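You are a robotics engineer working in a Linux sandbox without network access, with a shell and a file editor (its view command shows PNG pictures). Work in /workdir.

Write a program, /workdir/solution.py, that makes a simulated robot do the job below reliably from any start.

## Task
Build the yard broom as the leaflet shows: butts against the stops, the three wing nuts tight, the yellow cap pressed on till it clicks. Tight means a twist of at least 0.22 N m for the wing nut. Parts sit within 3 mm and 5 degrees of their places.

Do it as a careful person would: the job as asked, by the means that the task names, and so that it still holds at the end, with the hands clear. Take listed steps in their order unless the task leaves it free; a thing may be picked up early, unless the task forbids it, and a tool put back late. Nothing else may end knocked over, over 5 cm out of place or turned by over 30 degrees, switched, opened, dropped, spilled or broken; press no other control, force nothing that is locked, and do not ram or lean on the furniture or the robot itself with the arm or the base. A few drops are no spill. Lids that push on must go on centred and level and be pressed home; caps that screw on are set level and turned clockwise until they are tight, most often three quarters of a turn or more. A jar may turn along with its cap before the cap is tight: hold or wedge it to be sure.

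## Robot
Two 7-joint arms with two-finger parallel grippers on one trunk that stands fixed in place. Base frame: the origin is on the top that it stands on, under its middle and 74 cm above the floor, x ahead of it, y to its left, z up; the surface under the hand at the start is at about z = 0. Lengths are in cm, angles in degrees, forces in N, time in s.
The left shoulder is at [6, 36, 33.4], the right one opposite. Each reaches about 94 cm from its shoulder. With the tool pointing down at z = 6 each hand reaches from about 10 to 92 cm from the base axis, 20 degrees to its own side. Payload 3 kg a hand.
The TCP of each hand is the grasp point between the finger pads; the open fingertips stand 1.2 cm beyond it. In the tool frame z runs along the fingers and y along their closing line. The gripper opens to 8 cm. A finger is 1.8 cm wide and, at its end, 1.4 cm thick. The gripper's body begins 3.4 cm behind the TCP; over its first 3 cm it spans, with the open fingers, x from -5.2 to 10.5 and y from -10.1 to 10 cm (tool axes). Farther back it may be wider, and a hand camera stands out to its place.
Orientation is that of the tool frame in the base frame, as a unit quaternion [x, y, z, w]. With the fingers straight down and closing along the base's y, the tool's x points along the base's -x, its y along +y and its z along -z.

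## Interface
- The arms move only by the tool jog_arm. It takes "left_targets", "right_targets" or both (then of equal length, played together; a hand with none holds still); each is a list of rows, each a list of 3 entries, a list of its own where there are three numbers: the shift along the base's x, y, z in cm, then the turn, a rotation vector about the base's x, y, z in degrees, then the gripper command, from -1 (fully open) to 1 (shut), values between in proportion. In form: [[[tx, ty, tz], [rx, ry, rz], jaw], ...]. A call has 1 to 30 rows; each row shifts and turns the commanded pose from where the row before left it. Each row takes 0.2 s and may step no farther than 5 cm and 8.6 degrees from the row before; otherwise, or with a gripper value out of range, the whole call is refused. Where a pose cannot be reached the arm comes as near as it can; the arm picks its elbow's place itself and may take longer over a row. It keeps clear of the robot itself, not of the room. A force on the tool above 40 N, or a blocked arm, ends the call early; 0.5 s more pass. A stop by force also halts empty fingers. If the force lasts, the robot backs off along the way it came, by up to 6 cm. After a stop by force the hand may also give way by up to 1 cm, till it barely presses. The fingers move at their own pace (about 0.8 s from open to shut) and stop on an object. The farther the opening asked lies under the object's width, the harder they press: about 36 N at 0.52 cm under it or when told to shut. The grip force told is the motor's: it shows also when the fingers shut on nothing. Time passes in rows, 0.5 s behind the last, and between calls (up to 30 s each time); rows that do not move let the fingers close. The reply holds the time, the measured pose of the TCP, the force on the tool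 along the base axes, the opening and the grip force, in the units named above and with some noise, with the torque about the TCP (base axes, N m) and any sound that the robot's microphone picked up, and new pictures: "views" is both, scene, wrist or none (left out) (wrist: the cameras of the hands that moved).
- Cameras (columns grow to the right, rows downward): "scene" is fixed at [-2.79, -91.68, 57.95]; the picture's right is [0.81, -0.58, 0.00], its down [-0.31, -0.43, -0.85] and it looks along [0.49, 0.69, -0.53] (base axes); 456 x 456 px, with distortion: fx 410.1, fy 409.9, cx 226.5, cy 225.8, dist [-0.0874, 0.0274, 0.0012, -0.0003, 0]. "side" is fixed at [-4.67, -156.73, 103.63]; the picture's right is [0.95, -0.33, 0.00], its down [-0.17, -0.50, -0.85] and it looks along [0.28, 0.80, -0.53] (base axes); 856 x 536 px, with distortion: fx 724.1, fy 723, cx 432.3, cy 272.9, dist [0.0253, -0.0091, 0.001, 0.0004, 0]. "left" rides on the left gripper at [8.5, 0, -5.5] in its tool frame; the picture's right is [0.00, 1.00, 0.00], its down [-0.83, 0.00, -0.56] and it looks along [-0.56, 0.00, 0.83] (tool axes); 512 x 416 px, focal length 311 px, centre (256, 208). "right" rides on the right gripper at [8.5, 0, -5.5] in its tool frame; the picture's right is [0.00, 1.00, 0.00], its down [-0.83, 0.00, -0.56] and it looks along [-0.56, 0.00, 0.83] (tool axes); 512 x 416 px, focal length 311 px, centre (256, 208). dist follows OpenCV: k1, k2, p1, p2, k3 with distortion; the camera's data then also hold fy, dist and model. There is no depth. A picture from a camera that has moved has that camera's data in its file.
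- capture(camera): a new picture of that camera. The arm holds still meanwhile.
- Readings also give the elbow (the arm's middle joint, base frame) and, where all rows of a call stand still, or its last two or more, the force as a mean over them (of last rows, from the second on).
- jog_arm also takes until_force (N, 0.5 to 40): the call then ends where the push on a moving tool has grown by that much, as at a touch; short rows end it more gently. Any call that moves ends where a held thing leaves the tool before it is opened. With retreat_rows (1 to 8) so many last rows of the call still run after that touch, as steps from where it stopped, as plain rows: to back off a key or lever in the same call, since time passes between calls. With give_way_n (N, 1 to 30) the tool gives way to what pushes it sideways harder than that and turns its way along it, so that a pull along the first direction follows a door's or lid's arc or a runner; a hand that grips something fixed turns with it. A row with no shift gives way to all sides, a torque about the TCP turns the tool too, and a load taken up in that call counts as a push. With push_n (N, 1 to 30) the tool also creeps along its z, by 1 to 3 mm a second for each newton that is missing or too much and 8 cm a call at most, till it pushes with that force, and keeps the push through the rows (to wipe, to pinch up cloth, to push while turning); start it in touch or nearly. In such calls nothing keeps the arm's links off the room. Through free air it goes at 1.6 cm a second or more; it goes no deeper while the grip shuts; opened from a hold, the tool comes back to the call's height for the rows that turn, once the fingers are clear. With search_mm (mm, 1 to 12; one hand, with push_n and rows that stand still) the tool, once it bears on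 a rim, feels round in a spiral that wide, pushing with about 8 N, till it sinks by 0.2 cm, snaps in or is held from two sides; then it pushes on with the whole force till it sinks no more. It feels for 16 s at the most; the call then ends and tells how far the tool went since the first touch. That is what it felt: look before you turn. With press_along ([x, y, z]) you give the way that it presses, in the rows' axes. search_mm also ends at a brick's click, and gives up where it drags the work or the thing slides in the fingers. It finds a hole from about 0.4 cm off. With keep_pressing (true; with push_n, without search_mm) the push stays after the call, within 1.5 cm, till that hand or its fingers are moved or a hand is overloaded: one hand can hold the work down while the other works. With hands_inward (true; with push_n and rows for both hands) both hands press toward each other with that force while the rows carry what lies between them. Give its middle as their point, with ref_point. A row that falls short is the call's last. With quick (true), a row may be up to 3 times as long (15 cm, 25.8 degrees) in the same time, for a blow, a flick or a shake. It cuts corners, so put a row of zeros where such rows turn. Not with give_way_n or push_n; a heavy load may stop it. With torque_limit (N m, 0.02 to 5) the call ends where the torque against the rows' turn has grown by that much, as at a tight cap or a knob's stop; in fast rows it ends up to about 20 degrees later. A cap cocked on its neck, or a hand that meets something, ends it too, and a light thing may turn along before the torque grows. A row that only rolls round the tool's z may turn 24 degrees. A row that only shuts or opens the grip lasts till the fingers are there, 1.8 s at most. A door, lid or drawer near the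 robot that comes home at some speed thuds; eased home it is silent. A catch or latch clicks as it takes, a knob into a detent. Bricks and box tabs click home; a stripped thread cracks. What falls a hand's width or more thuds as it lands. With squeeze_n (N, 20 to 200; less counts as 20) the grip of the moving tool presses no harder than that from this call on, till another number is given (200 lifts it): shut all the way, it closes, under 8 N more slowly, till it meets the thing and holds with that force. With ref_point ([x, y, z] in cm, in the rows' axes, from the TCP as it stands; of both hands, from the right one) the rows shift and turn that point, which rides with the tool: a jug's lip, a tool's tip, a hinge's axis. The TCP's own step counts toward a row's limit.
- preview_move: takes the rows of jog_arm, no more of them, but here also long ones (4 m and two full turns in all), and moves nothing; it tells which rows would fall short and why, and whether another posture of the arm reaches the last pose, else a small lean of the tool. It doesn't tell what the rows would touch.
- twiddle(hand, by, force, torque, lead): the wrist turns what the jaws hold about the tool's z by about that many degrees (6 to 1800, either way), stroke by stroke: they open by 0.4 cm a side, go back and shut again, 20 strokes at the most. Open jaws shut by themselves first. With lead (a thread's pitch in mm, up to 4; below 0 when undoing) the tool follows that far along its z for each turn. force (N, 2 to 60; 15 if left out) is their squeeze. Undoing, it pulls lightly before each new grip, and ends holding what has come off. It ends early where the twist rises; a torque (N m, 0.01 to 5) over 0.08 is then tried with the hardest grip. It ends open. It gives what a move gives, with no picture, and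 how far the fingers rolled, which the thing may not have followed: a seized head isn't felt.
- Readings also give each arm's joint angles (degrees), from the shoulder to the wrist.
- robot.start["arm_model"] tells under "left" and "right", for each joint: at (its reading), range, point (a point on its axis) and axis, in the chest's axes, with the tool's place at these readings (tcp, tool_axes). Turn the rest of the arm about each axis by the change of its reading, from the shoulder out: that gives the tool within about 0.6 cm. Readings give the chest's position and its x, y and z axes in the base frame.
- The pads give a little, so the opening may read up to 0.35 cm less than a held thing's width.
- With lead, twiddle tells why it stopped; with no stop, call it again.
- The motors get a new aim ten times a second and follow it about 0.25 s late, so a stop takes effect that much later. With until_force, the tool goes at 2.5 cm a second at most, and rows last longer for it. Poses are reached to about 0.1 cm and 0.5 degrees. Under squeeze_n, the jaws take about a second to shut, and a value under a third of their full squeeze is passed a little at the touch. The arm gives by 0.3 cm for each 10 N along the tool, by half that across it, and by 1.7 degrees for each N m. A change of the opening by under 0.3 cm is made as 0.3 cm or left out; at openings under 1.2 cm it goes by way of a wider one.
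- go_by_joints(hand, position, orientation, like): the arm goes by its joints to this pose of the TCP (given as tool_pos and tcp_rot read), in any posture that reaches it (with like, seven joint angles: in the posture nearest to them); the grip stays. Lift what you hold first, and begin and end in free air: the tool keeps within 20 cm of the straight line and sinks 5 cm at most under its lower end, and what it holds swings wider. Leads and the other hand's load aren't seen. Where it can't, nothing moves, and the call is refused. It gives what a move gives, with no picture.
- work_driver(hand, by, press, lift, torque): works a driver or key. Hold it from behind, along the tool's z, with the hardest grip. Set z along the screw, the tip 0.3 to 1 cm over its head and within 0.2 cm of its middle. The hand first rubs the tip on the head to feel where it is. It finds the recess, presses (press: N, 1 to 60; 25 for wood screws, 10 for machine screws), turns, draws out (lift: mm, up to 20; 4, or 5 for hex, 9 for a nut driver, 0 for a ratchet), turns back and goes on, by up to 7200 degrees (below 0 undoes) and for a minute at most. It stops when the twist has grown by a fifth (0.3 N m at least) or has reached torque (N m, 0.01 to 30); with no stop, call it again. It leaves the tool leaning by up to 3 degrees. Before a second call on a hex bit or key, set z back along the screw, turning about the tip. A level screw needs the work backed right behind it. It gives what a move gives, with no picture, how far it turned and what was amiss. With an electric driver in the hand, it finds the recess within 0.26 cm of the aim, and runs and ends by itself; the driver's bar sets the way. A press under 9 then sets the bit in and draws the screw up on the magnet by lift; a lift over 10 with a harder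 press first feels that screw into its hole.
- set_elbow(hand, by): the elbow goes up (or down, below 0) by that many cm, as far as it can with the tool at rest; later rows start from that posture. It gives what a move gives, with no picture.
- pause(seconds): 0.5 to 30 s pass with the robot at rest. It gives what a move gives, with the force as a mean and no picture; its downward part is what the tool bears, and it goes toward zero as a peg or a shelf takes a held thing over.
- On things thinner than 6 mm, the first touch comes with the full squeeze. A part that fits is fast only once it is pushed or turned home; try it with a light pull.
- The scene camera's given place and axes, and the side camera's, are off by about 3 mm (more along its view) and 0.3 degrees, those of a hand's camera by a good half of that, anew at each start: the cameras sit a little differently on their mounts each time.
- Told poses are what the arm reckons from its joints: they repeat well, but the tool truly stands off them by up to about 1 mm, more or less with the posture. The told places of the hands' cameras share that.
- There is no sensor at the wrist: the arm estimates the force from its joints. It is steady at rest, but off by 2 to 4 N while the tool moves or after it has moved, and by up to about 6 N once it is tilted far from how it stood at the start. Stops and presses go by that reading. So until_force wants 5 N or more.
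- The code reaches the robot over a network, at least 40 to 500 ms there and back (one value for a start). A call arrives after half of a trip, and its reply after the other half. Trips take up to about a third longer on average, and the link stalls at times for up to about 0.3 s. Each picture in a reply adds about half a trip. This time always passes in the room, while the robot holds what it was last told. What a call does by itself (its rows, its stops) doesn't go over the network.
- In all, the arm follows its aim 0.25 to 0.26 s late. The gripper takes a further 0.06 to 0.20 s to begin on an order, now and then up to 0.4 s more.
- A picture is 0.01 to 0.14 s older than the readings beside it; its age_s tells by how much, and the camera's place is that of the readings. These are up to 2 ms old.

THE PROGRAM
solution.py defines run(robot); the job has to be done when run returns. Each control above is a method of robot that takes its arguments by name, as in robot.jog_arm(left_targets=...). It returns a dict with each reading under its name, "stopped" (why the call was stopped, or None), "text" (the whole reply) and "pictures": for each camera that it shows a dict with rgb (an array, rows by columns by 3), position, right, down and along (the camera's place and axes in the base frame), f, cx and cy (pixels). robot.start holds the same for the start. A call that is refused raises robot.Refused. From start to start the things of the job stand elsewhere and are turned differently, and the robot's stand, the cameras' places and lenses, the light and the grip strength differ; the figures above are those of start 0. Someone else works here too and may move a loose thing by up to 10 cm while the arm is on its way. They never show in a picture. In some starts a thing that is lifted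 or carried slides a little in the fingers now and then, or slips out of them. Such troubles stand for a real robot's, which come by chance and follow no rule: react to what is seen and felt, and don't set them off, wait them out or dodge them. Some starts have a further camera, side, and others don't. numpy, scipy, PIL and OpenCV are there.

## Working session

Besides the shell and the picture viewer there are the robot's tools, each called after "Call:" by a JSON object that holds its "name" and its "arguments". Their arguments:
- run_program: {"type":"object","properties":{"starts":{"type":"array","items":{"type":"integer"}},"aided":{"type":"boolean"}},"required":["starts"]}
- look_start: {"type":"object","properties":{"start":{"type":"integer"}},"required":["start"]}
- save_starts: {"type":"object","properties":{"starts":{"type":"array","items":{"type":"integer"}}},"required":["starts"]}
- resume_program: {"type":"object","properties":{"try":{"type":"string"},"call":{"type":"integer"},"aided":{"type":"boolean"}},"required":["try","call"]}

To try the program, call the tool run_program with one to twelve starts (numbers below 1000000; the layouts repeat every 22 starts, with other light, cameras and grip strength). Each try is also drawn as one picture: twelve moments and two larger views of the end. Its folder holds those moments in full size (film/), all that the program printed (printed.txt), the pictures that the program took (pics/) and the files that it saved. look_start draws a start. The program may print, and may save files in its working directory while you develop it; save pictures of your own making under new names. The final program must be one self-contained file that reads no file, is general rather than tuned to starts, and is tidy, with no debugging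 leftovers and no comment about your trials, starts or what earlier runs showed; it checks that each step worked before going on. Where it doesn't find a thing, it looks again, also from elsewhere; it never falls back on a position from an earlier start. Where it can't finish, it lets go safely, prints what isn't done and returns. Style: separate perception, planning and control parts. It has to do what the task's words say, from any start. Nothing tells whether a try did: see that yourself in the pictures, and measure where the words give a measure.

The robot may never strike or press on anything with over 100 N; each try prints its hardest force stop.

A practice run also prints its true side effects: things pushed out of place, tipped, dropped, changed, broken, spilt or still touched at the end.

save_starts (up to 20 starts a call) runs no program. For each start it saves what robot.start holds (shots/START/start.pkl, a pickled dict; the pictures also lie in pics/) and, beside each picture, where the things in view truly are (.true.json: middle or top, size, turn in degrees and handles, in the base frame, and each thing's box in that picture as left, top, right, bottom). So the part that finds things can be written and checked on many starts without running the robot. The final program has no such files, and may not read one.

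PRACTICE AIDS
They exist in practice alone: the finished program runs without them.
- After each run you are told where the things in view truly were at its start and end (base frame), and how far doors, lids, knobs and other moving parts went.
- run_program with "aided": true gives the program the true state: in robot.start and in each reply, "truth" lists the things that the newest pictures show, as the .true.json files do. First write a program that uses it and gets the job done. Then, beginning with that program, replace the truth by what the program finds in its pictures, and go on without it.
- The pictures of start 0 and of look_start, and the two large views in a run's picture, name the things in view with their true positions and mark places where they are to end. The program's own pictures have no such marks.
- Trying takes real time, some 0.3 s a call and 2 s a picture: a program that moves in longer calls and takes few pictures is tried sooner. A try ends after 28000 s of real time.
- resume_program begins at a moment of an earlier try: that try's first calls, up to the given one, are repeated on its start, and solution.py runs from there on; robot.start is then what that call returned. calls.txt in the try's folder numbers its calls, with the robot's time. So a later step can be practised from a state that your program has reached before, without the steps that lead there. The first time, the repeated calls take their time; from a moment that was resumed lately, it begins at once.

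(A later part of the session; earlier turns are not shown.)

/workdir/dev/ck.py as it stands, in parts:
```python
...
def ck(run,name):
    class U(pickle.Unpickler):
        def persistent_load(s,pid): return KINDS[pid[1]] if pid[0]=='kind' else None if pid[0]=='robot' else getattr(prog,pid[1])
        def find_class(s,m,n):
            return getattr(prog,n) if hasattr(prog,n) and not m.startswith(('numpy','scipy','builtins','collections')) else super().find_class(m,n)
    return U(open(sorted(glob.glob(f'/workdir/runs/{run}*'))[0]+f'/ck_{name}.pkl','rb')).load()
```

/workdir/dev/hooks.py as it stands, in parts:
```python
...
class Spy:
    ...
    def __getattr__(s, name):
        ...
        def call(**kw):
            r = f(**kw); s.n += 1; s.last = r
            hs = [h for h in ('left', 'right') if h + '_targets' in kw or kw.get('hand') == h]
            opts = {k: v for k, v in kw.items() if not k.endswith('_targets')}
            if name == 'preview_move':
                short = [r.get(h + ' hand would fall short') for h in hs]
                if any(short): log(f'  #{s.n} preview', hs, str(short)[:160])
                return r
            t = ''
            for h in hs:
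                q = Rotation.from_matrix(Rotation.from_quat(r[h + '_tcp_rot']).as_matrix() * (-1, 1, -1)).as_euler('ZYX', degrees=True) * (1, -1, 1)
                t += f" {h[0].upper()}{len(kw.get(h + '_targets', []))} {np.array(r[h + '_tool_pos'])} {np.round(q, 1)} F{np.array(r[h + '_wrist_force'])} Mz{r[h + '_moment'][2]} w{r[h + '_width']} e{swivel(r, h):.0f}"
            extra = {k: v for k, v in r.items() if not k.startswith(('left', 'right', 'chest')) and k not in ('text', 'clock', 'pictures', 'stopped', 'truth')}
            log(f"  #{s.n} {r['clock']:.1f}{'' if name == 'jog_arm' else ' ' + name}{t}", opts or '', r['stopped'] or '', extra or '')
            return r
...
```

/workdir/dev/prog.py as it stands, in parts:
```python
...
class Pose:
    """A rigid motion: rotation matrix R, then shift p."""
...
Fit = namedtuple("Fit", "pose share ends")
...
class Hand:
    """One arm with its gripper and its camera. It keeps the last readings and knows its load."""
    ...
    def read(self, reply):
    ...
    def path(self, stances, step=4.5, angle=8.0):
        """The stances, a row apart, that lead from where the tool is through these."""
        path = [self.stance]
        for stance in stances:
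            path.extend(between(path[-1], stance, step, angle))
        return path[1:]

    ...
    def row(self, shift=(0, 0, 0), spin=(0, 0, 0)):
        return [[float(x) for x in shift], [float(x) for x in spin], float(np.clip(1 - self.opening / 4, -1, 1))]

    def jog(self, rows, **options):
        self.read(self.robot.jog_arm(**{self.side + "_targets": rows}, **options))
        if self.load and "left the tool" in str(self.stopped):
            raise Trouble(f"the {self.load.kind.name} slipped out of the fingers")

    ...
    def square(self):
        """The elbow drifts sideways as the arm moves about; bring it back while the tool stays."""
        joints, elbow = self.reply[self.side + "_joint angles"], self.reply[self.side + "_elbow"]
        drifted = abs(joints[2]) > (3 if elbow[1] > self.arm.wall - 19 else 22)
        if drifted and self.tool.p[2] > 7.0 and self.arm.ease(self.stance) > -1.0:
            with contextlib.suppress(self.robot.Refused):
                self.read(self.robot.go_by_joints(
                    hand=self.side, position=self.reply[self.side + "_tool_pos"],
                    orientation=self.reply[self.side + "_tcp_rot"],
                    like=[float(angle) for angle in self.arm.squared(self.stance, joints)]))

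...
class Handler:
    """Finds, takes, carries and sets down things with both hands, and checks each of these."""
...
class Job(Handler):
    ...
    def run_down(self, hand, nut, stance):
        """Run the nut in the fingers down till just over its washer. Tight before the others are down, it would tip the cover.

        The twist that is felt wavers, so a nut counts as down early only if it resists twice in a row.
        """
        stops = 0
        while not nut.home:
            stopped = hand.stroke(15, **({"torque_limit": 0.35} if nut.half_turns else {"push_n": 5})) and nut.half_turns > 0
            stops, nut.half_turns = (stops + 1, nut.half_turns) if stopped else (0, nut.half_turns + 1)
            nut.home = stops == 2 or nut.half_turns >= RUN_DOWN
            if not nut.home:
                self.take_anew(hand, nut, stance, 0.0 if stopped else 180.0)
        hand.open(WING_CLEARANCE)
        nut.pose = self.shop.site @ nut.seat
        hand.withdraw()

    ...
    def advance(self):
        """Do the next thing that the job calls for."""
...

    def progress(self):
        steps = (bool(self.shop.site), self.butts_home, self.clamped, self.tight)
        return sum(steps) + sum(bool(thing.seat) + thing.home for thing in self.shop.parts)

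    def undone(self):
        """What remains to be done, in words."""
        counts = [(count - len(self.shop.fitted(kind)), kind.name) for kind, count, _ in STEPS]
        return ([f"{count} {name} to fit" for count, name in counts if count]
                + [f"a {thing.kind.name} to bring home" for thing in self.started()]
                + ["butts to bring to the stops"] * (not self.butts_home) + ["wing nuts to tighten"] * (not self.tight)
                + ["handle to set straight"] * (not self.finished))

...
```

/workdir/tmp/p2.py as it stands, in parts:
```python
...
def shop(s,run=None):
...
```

```bash
cd /workdir && cat dev/ck.py; cat runs/049_start136/ck.txt | tail -8; cat src/p60*.py
```

```text
"""Load a checkpoint offline."""
import sys; sys.path.insert(0,'/workdir/dev')
from tl import *
import prog
prog.log=lambda *a:None; prog.fp=f
KINDS={k.name:k for k in vars(prog).values() if isinstance(k,Kind)}
KINDS['spare']=Kind('spare',NUT.solids)
def ck(run,name):
    class U(pickle.Unpickler):
        def persistent_load(s,pid): return KINDS[pid[1]] if pid[0]=='kind' else None if pid[0]=='robot' else getattr(prog,pid[1])
        def find_class(s,m,n):
            return getattr(prog,n) if hasattr(prog,n) and not m.startswith(('numpy','scipy','builtins','collections')) else super().find_class(m,n)
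    return U(open(sorted(glob.glob(f'/workdir/runs/{run}*'))[0]+f'/ck_{name}.pkl','rb')).load()
p16 460
p17 485
p19 544
p21 637
p23 735
p24 912
p25 967
p27 1025


class Handler:
    """Finds, takes, carries and sets down things with both hands, and checks each of these."""

    def __init__(self, robot):
        start = robot.start
        arms = [Arm(side, start["arm_model"][side], start["chest position"]) for side in ("left", "right")]
        self.robot, self.hands, self.shop = robot, [Hand(robot, arm) for arm in arms], Workshop(arms)
        self.together = False

    def hand(self, arm):
        return self.hands[self.shop.arms.index(arm)]

    def other(self, hand):
        return self.hands[1 - self.hands.index(hand)]

    def travel(self, hand, goal, then=()):
        """Bring a hand to a stance by a clear route, from which it can also go on through those of then."""
        load = moved(hand.held, balls(hand.load.kind.solids)) if hand.load else None
        other = self.other(hand)
        routes = self.shop.routes(hand.arm, hand.stance, goal, hand.opening, load, self.shop.obstacles(hand.load),
                                  other.arm.barrier(other.stance))
        for route in itertools.islice(routes, 8):
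            if hand.reaches([*route, *then]):
                hand.follow(route, 3.5 if hand.load else 4.8)
                return
        self.shop.refused.append((hand.arm, [goal, *then][-1]))
        raise NoWay(f"the {hand.side} hand has no clear way")

    def park(self, hand):
        if np.linalg.norm(hand.tool.p - hand.arm.parking[:3]) > 2.0:
            self.travel(hand, hand.arm.parking)

    def bring(self, hand, goal, then=()):
        """Travel, with the other hand out of the way unless the two work together."""
        if not self.together:
            self.park(self.other(hand))
        self.travel(hand, goal, then)

    def bring_to_any(self, hand, goals):
        for goal in goals:
            with contextlib.suppress(NoWay):
                return self.bring(hand, goal)
        raise NoWay(f"the {hand.side} hand has no clear way")

    def survey(self, tour):
        """Pictures of the table from high up, as near these places as the arms get, with the cameras calibrated."""
        pictures = {hand: [] for hand in self.hands}
        for side, x, y, pitch, roll in tour:
            hand = self.hands[side]
            with contextlib.suppress(Trouble):
                hand.follow([np.array([x, y, 36, 0, pitch, roll], float)], 4.8)
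            if pitch < -20:
                pictures[hand].append(hand.picture())
        for hand in self.hands:
            calibrate(hand.camera, pictures[hand], hand.width)
        return [View(picture, hand.camera, hand.width) for hand in self.hands for picture in pictures[hand]]

    def look_down(self, point, height, hand=None):
        """A view from as nearly over a point, and at this height, as can be had: by this hand, or else by either."""
        for z, shift in itertools.product(sorted({height, 22, 28}, key=lambda z: abs(z - height)), (0, -5, 5, -9)):
            eye = np.array([point[0] + shift, point[1], z])
            for each in [hand] if hand else sorted(self.hands, key=lambda h: abs(np.linalg.norm(eye - h.arm.shoulder) - 48)):
                each.opening = 8.0
                with contextlib.suppress(NoWay):
                    self.bring_to_any(each, self.shop.viewpoints(each.arm, eye, each.stance)[:3])
                    return each.look()
        raise NoWay("no hand can look there")

    def sightings(self, kind, views, examined, near=None):
        """The poses at which these views show things of a kind that are not yet accounted for.

        Washers and nuts show only as specks from afar, so each new speck gets a close look, the nearest first.
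        """
        shop = self.shop
        if kind not in SMALL_PARTS:
            yield from (pose for pose in kind.find(views)
                        if shop.is_new(kind, pose) and shop.on_work_place(pose(middle_of(kind))[None]))
            return
        spots = find_specks(views, shop.vacant) + find_blots(views, shop.one(COVER).pose) + self.strays(views)
        for spot in spots if near is None else sorted(spots, key=lambda spot: np.linalg.norm(spot - near)):
            if shop.is_new(kind, Pose(spot)) and all(np.linalg.norm((spot - other)[:2]) > 2.0 for other, _ in examined):
                with contextlib.suppress(NoWay):
                    view = self.look_down(spot, 17)
                    if np.isclose(spot[2], FAN_TOP):
                        fits = [Fit(Spot(p), 1.0, 1.0) for p in self.strays([view]) if np.linalg.norm(p - spot) < 1.5]
                    else:
                        fits = [kind.find(spot, floor, [view]) for floor in shop.floors(spot)]
                    log('speck', spot, [(fp(fit.pose), round(fit.share, 2)) for fit in fits])
                    fits = [fit for fit in fits if shop.is_new(kind, fit.pose)]
                    examined.append((spot, fits))
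                    yield from good(fits, 0.6 if kind is WASHER else 0.5)[:1]

    def strays(self, views):
        return find_strays(views, self.shop.site) if self.shop.fitted(BAR) else []

    def search(self, kind, near):
        """What might be a thing that is looked for: over a place, round about that, and then all over the table.

        At last, a small part may be the speck that is most like one and where the fingers have not yet been.
        """
        about = [near + 12 * level(yaw) for yaw in (90, 270, 0, 180)]
        far = sorted(self.shop.lookouts(), key=lambda spot: np.linalg.norm(spot - near[:2]))
        views, examined = [], []
        for point, height in [(near, 24)] * (kind in SMALL_PARTS) + [(point, 36) for point in [near, *about, *far]]:
            with contextlib.suppress(NoWay):
                views.append(self.look_down(point, height))
                yield from self.sightings(kind, views[-3:], examined, near)
        fits = [fit._replace(share=fit.share - np.linalg.norm(spot - near) / 100) for spot, fits in examined for fit in fits]
        for spot in (pose(middle_of(kind)) for pose in good(fits, 0.2)):
            if self.shop.vacant(spot[None]) and not self.shop.failures_at(spot):
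                yield Spot(spot)
        raise Trouble(f"a {kind.name} is not to be found")

    def gauge(self, thing):
        """Measure, from two sides, the height and the tilt of a thing that lies on top of others; tell whether it is there."""
        aside = 6 * (thing.pose.R[:, 0] + thing.pose.R[:, 1])
        with contextlib.suppress(NoWay):
            views = [self.look_down(thing.middle + side * aside, 28) for side in (1, -1)]
            fit = fit_fallen(thing.kind.shape, thing.pose, views, middle_of(thing.kind))
            log('gauged', fp(thing.pose), '->', fp(fit.pose), round(fit.share, 2))
            if fit.share < 0.35:
                return False
            thing.pose = fit.pose
        return True

    def sight_tray(self):
        """The tray is loose, and may have been pushed along with a part beside it."""
        tray = self.shop.one(TRAY)
        with contextlib.suppress(NoWay):
            view = self.look_down(tray.middle, 34)
            fit = fit_again(TRAY, shifted_to(TRAY, tray.pose, view), [], view)
            log('tray', fp(tray.pose), '->', fp(fit.pose), fit.share)
            if fit.share > 0.6:
                tray.pose = fit.pose

    def find_again(self, thing):
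        """Find a thing that is lost. It may lie on top of others, or have fallen into a seat."""
        shop, kind = self.shop, thing.kind
        before = thing.pose = kind.rest(thing.pose)
        thing.seat, thing.lost = None, True
        if kind in SMALL_PARTS and Obstacles(shop.all(TRAY)).near(thing.body, 3.0):
            self.sight_tray()
        try:
            for pose in self.search(kind, thing.middle):
                log('found', kind.name, fp(pose))
                reversed_ = kind is GRIP and pose.R[:, 0] @ before.R[:, 0] < 0 and not is_upright(pose, 0)
                thing.pose = half_turned(pose, GRIP_LENGTH) if reversed_ else pose
                on_top = (kind not in (*SMALL_PARTS, CAP) and not is_upright(pose, 0)
                          and (lowest(thing.body) > 0.3 or not is_level(pose) or shop.obstacles(thing).near(thing.body, -0.2)))
                if (not on_top or self.gauge(thing)) and shop.is_new(kind, thing.pose):
                    break
                thing.pose = before
        except Trouble:
            thing.pose = before
            raise
        thing.roll *= np.linalg.norm(thing.pose.p - before.p) < 3.0
        thing.seat, thing.lost = shop.seat_at(kind, thing.pose), False
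        if thing.seat:
            thing.pose = shop.site @ thing.seat
        else:
            thing.home, thing.half_turns, thing.tight = False, 0, False

    def refit(self, thing, view):
        """Correct a thing's pose from a close view; tell whether it is still there."""
        fit = fit_again(thing.kind, thing.pose, self.shop.floors(thing.middle), view)
        log('refit', thing.kind.name, fp(thing.pose), '->', fp(fit.pose), round(fit.share, 2), round(fit.ends, 2))
        there = fit.share > (0.35 if thing.kind is COVER and thing.seat or thing.kind in (NUT, GRIP) else 0.45)
        if there:
            thing.pose = fit.pose
        return there

    def top_view(self, hand, thing):
        """A view of a thing from where the hand is or, if that is too slanting to measure by, from above."""
        if unit((hand.tool @ CAMERA_MOUNT).p - thing.middle)[2] < 0.6 and not is_upright(thing.pose, 0):
            with contextlib.suppress(NoWay):
                return self.look_down(thing.middle, 17, hand)
        return hand.look()

    def confirm(self, thing, view):
        if not self.refit(thing, view):
            thing.lost = True
            raise Trouble(f"the {thing.kind.name} is not where it was")

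    def reach_for(self, hand, thing, grasp):
        """Look at a thing from close by, and bring the fingers down to their place on it."""
        hand.opening, before = grasp.opening, thing.pose
        goal = hand.arm.stance(thing.pose @ grasp.tool)
        self.bring(hand, backed(goal, HOVER, grasp.peek), [backed(goal, HOVER), goal])
        if grasp.opening and not grasp.blind:
            view = self.top_view(hand, thing) if abs(goal[4]) > 15 else hand.look()
            self.confirm(thing, view)
            if thing.kind is HANDLE and grasp.peek:
                thing.pose, thing.roll = on_its_hole(thing.pose, view)
                log('ROLL', thing.roll)
                if abs(thing.roll) > MOST_ROLL:
                    thing.lost = True
                    raise Trouble("the hole of the handle does not face up")
        body = moved(thing.pose @ grasp.tool, gripper_balls(round(grasp.opening, 1)))
        if thing.pose.R[:, 2] @ before.R[:, 2] < 0.97 or not thing.seat and self.shop.obstacles(thing).near(body, -0.1):
            raise Trouble(f"the {thing.kind.name} does not lie as it did")
        hand.opening, goal = grasp.opening, hand.arm.stance(thing.pose @ grasp.tool)
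        along = stance_axes(goal)[:, 2]
        if abs(goal[4] - hand.stance[4]) > 5 or abs(goal[3] - hand.stance[3]) > 10:
            self.travel(hand, backed(goal, HOVER), [goal])
        hand.move(backed(goal, HOVER), backed(goal, LIFT))
        hand.settle(backed(goal, LIFT), 0.06 if thing.kind in SMALL_PARTS else 0.12)
        unsure = grasp.blind or not grasp.opening
        depth = hand.tool.p[2] - goal[2] + grasp.touch * (1.0 if unsure else 0.4)
        met = hand.feel(along * depth / -along[2], 8.0, 0.15 if unsure else 0.5)
        if met and hand.tool.p[2] > goal[2] + (1.0 if unsure else 0.3):
            self.fail_at(hand, thing, f"the fingers met something over the {thing.kind.name}")

    def fail_at(self, hand, thing, message):
        """Give up this way of getting at a thing, and have the thing looked for anew."""
        self.shop.refused.append((hand.arm, hand.stance))
        thing.lost = not thing.seat
        raise Trouble(message)

    def seize(self, hand, thing, grasp):
        self.reach_for(hand, thing, grasp)
        hand.shut()
        log('width', hand.width, 'expected', grasp.width)
        hand.grasp = grasp._replace(width=max(hand.width, 0.68)) if grasp.blind else grasp
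        if not hand.grips(hand.grasp.width):
            self.fail_at(hand, thing, f"the fingers missed the {thing.kind.name}")

    def take(self, way):
        thing, hand, grasp = way.thing, self.hand(way.arm), way.grasp
        self.seize(hand, thing, grasp)
        hand.source = thing.pose
        off = (hand.tool.inv() @ thing.pose @ grasp.tool).p
        hand.hold(thing, grasp.tool.inv().shifted(off * (1, 0, 1)) @ Pose(R=turn(thing.roll * bool(grasp.peek) * EX)))
        hand.seen = hand.held
        if thing.kind is BUNDLE and grasp.peek or thing.kind in (GRIP, CAP) and way.seat:
            hand.seen = self.see_load(hand)
        hand.withdraw()
        return hand

    def see_load(self, hand):
        """How the load sits in the fingers, by the hand's camera."""
        kind = hand.load.kind
        slack = (0.5, 0.05, 0.15, {HANDLE.name: 8, COVER.name: 2}.get(kind.name, 0.3), 1.0 if kind is BUNDLE else 3.0, 0.5)
        view = hand.look()
        fit = max((fit_pose(kind.shape, hand.load.pose.shifted(shift * hand.tool.R[:, 0]), [view], slack,
                            (9, 6, 4, 3, 2, 1.5), hand.tool) for shift in (0, 0.25, -0.25, 0.5, -0.5, 0.8, -0.8)),
                  key=lambda fit: fit.share + 0.3 * fit.ends - 0.25 * np.linalg.norm((hand.tool @ hand.seen).p - fit.pose.p))
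        held = hand.tool.inv() @ fit.pose
        change = held @ hand.held.inv()
        log('in hand', kind.name, change.p, turn_vector(change.R), round(fit.share, 2), round(fit.ends, 2))
        if fit.share < 0.3 or not hand.grips(hand.grasp.width):
            raise Trouble(f"the {kind.name} is not in the fingers as it was taken")
        return held

    def check_load(self, hand):
        """Allow for what the load has slid in the fingers; tell by how much it has turned.

        One picture does not tell which way a small part has slid, so that has to be put back and taken anew.
        """
        seen = self.see_load(hand)
        change = seen @ hand.seen.inv()
        turned = np.linalg.norm(turn_vector(change.R))
        if hand.load.kind not in SMALL_PARTS:
            hand.seen = seen
            hand.hold(hand.load, change @ hand.held)
        elif np.linalg.norm(seen.p - hand.seen.p) > 0.25 or turned > 6.0:
            raise Trouble(f"the {hand.load.kind.name} has slid in the fingers")
        return turned

    def set_down(self, hand, target, resting):
        """Let the load go at a target, and see whether it has come to rest as foreseen."""
        thing, goal = hand.load, hand.arm.stance(target @ hand.grasp.tool)
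        self.bring(hand, backed(raised(goal, LIFT), HOVER - LIFT), [goal])
        hand.move(raised(goal, LIFT), raised(goal, 1.5), step=2.5)
        hand.sink(goal[2])
        hand.open(hand.grasp.opening)
        thing.pose = resting
        hand.move(backed(hand.stance, LIFT), backed(hand.stance, HOVER), step=2.5)
        if hand.grasp.blind or not self.refit(thing, self.top_view(hand, thing)):
            self.find_again(thing)

    def drag(self, way):
        """Pull a thing along under the shut fingers, and see where it has got to."""
        thing, hand, shift = way.thing, self.hand(way.arm), way.target.p - way.thing.pose.p
        self.reach_for(hand, thing, way.grasp)
        self.shop.refused.append((hand.arm, hand.stance))
        thing.pose, thing.lost, thing.roll = way.target, True, 0.0
        hand.jog([hand.row()] * 3 + [hand.row(shift / 18)] * 18, push_n=6)
        hand.withdraw()
        self.find_again(thing)

    def transfer(self, way):
        if way.grasp.opening:
            self.set_down(self.take(way), way.target, way.thing.kind.rest(way.target))
        else:
            self.drag(way)

    def free_hands(self):
        """Put back what the hands hold, unless it is in its seat, and draw them off."""
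        self.together = False
        for hand in self.hands:
            hand.jog([hand.row()])
            if hand.load and (hand.load.seat or not hand.grips(hand.grasp.width)):
                hand.load.lost, hand.load = not hand.load.seat, None
            if not hand.load and hand.opening < hand.width + 0.3:
                hand.open(min(hand.width + 1.2, 8.0))
            if hand.tool.p[2] < 12:
                hand.withdraw()
        for hand in self.hands:
            if hand.load:
                self.set_down(hand, hand.source, hand.source)

    def find_broom(self):
        """Look for the broom's head round where it was."""
        head = self.shop.head()
        view = self.look_down(head.middle, 36)
        head.pose = shifted_to(head.kind, head.pose, view)
        self.sight_broom(view)

    def sight_broom(self, view):
        head = self.shop.head()
        self.confirm(head, view)
        self.shop.set_site(rests_level(0)(head.pose))

    def check_table(self):
        """See whether the larger loose parts lie where they are thought to."""
        for thing in self.shop.parts:
            if not (thing.seat or thing.lost or thing.kind in SMALL_PARTS):
                with contextlib.suppress(NoWay):
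                    thing.lost = not self.refit(thing, self.look_down(thing.middle, 28))

    def recover(self, thorough):
        """Free the hands and find what was lost. Parts that are fast in the broom are found with it."""
        for hand in self.hands:
            if hand.missed is not None:
                self.shop.refused += [(hand.arm, hand.missed + (0, 0, 0, yaw, 0, 0)) for yaw in range(-60, 61, 20)]
            hand.missed = None
        self.free_hands()
        if thorough:
            self.check_table()
        fast = [t for t in self.shop.parts if t.lost and t.seat and t.kind not in (BUNDLE, *SMALL_PARTS)]
        if fast and self.shop.fitted(BUNDLE):
            self.find_broom()
            for thing in fast:
                thing.lost = False
        lost = [thing for thing in self.shop.parts if thing.lost]
        for thing in lost:
            thing.seat = None
        for thing in lost:
            self.find_again(thing)

    def stand_down(self):
        """Leave nothing in the hands, and take them out of the way. What cannot be put back is lowered where it is."""
        with contextlib.suppress(Trouble, self.robot.Refused):
            self.free_hands()
        for hand in self.hands:
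            with contextlib.suppress(Trouble, self.robot.Refused):
                if hand.load:
                    hand.sink(hand.tool.p[2] - lowest(hand.load.body))
                    hand.open(hand.grasp.opening)
                    hand.withdraw()
                if hand.arm.parking is not None:
                    self.park(hand)
```

```bash
cd /workdir && cat > dev/mock.py <<'EOF'
"""Offline smoke test of the tightening steps with a perfect fake robot."""
import sys; sys.path.insert(0,'/workdir/dev')
from ck import *
import prog, traceback
from scipy.spatial.transform import Rotation
run,name=sys.argv[1:3]
job=ck(run,name)
prog.log=lambda *a:print('   ',*a); prog.checkpoint=lambda j:print('progress',j.progress()); prog.traceback=traceback; prog._log=sys.stdout
job.clamped=False; job.clampings=0
for t in job.shop.parts: t.tight=False
class Fake:
    class Refused(Exception): pass
    def __init__(s):
        s.p={h.side:h.tool.p-h.bias for h in job.hands}; s.R={h.side:h.tool.R for h in job.hands}; s.w={h.side:h.width for h in job.hands}; s.n=0; s.clock=0
    def reply(s,stopped=None):
        r={'stopped':stopped,'clock':s.clock}
        for h in s.p: r.update({h+'_tool_pos':s.p[h],h+'_tcp_rot':Rotation.from_matrix(s.R[h]).as_quat(),h+'_width':s.w[h],h+'_wrist_force':[0,0,0],h+'_moment':[0,0,0],h+'_joint angles':[0]*7,h+'_elbow':[0,0,50]})
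        return r
    def jog_arm(s,**kw):
        s.n+=1; stop=None
        for h in s.p:
            rows=kw.get(h+'_targets')
            if rows is None: continue
            assert 1<=len(rows)<=30,len(rows)
            if 'torque_limit' in kw: rows=rows[:4]; stop='torque'
            for sh,ro,j in rows:
                assert np.linalg.norm(sh)<=5.001 and (np.linalg.norm(ro)<=8.6 or np.linalg.norm(ro[:2])<1e-6 and abs(ro[2])<=24),(sh,ro)
                s.p[h]=s.p[h]+sh; s.R[h]=Rotation.from_rotvec(ro,degrees=True).as_matrix()@s.R[h]; s.w[h]=4*(1-j); s.clock+=.2
            if s.w[h]<0.1: s.w[h]=1.35
            s.clock+=.5
            if VERB: print(s.n,h,len(rows),np.round(s.p[h],2),round(prog.Pose(R=s.R[h]).yaw),round(s.w[h],1),{k:v for k,v in kw.items() if 'targets' not in k})
        return s.reply(stop)
    def preview_move(s,**kw): return {}
    def go_by_joints(s,**kw): return s.reply()
VERB=len(sys.argv)>3
rb=Fake(); job.robot=rb
for h in job.hands: h.robot=rb; h.read(rb.reply())
class DV: n=0
prog.Hand.look=lambda h:(h.jog([h.row()]),DV())[1]
prog.Hand.grips=lambda h,w:True
prog.Handler.refit=lambda s,t,v:True
prog.fit_from_above=lambda shape,p,v:prog.Fit(prog.Pose(p),1.0,1.0)
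prog.wing_yaw=lambda p,v:np.random.uniform(0,180)
sw=iter([1.5,0.9,0.1,-0.3]*20); prog.handle_swing=lambda s,v:next(sw)
ties=iter([0.3]*8+[0.0]*8+[0.5]*8+[0.0]*800); prog.tie_gap=lambda p,v:next(ties)
while not job.tight:
    print('advance',job.undone(),rb.n,round(rb.clock)); job.advance()
print('OK',rb.n,round(rb.clock),job.clampings)
EOF
time python3 dev/mock.py 049_start136 p23 2>&1 | cut -c1-170 | tail -70
```

```text
advance ['1 grip to fit', '1 cap to fit', 'wing nuts to tighten', 'handle to set straight'] 0 0
    width 1.35 expected 2.0
    TIES [0.3, 0.3, 0.3, 0.3, 0.3, 0.3, 0.3, 0.3] 0
    width 1.35 expected 2.0
    TIES [0.0, 0.0, 0.0, 0.0, 0.0, 0.0, 0.0, 0.0] 0
    ASKEW 1.5
    width 1.35 expected 2.0
    width 1.35 expected 2.0
    ASKEW 0.8999999999999999
    width 1.35 expected 2.0
    width 1.35 expected 2.0
    ASKEW 0.10000000000000003
    width 1.35 expected 2.0
    width 1.35 expected 2.0
    ASKEW -0.3
    stud [0. 0. 0.] 1.0 1.0
    tight after 0 26.585019469254945 [0 0 0] 1.35 (41.23,13.25,0.00 y94.6 t0.0,0.0)
    stud [0. 0. 0.] 1.0 1.0
    tight after 0 27.670978852736738 [0 0 0] 1.35 (41.23,13.25,0.00 y94.6 t0.0,0.0)
    TIES [0.5, 0.5, 0.5, 0.5, 0.5, 0.5, 0.5, 0.5] 0
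    ASKEW 1.5
    width 1.35 expected 2.0
    width 1.35 expected 2.0
    ASKEW 0.8999999999999999
    width 1.35 expected 2.0
    width 1.35 expected 2.0
    ASKEW 0.10000000000000003
    width 1.35 expected 2.0
    width 1.35 expected 2.0
    ASKEW -0.3
    stud [0. 0. 0.] 1.0 1.0
    stud [0. 0. 0.] 1.0 1.0
advance ['1 grip to fit', '1 cap to fit', 'wing nuts to tighten', 'handle to set straight'] 258 460
    width 1.35 expected 2.0
    TIES [0.0, 0.0, 0.0, 0.0, 0.0, 0.0, 0.0, 0.0] 0
    ASKEW 1.5
    width 1.35 expected 2.0
    width 1.35 expected 2.0
    ASKEW 0.8999999999999999
    width 1.35 expected 2.0
    width 1.35 expected 2.0
    ASKEW 0.10000000000000003
    width 1.35 expected 2.0
    width 1.35 expected 2.0
    ASKEW -0.3
    stud [0. 0. 0.] 1.0 1.0
    tight after 0 27.631424575786298 [0 0 0] 1.35 (41.21,12.24,0.00 y96.6 t0.0,0.0)
    stud [0. 0. 0.] 1.0 1.0
    tight after 0 27.27569199448868 [0 0 0] 1.35 (41.21,12.24,0.00 y96.6 t0.0,0.0)
    TIES [0.0, 0.0, 0.0, 0.0, 0.0, 0.0, 0.0, 0.0] 0
advance ['1 grip to fit', '1 cap to fit', 'wing nuts to tighten', 'handle to set straight'] 377 664
    ASKEW 1.5
    width 1.35 expected 2.0
    width 1.35 expected 2.0
    ASKEW 0.8999999999999999
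    width 1.35 expected 2.0
    width 1.35 expected 2.0
    ASKEW 0.10000000000000003
    width 1.35 expected 2.0
    width 1.35 expected 2.0
    ASKEW -0.3
    stud [0. 0. 0.] 1.0 1.0
    tight after 0 30.590024738912575 [0 0 0] 1.35 (41.21,12.24,0.00 y96.6 t0.0,0.0)
    stud [0. 0. 0.] 1.0 1.0
    tight after 0 26.00153048655727 [0 0 0] 1.35 (41.21,12.24,0.00 y96.6 t0.0,0.0)
    stud [0. 0. 0.] 1.0 1.0
    tight after 0 27.581612141984408 [0 0 0] 1.35 (41.21,12.24,0.00 y96.6 t0.0,0.0)
    stud [0. 0. 0.] 1.0 1.0
    tight after 0 30.719339109781743 [0 0 0] 1.35 (41.21,12.24,0.00 y96.6 t0.0,0.0)
OK 493 854 2
real	0m13.234s
user	0m12.553s
sys	0m0.879s
```

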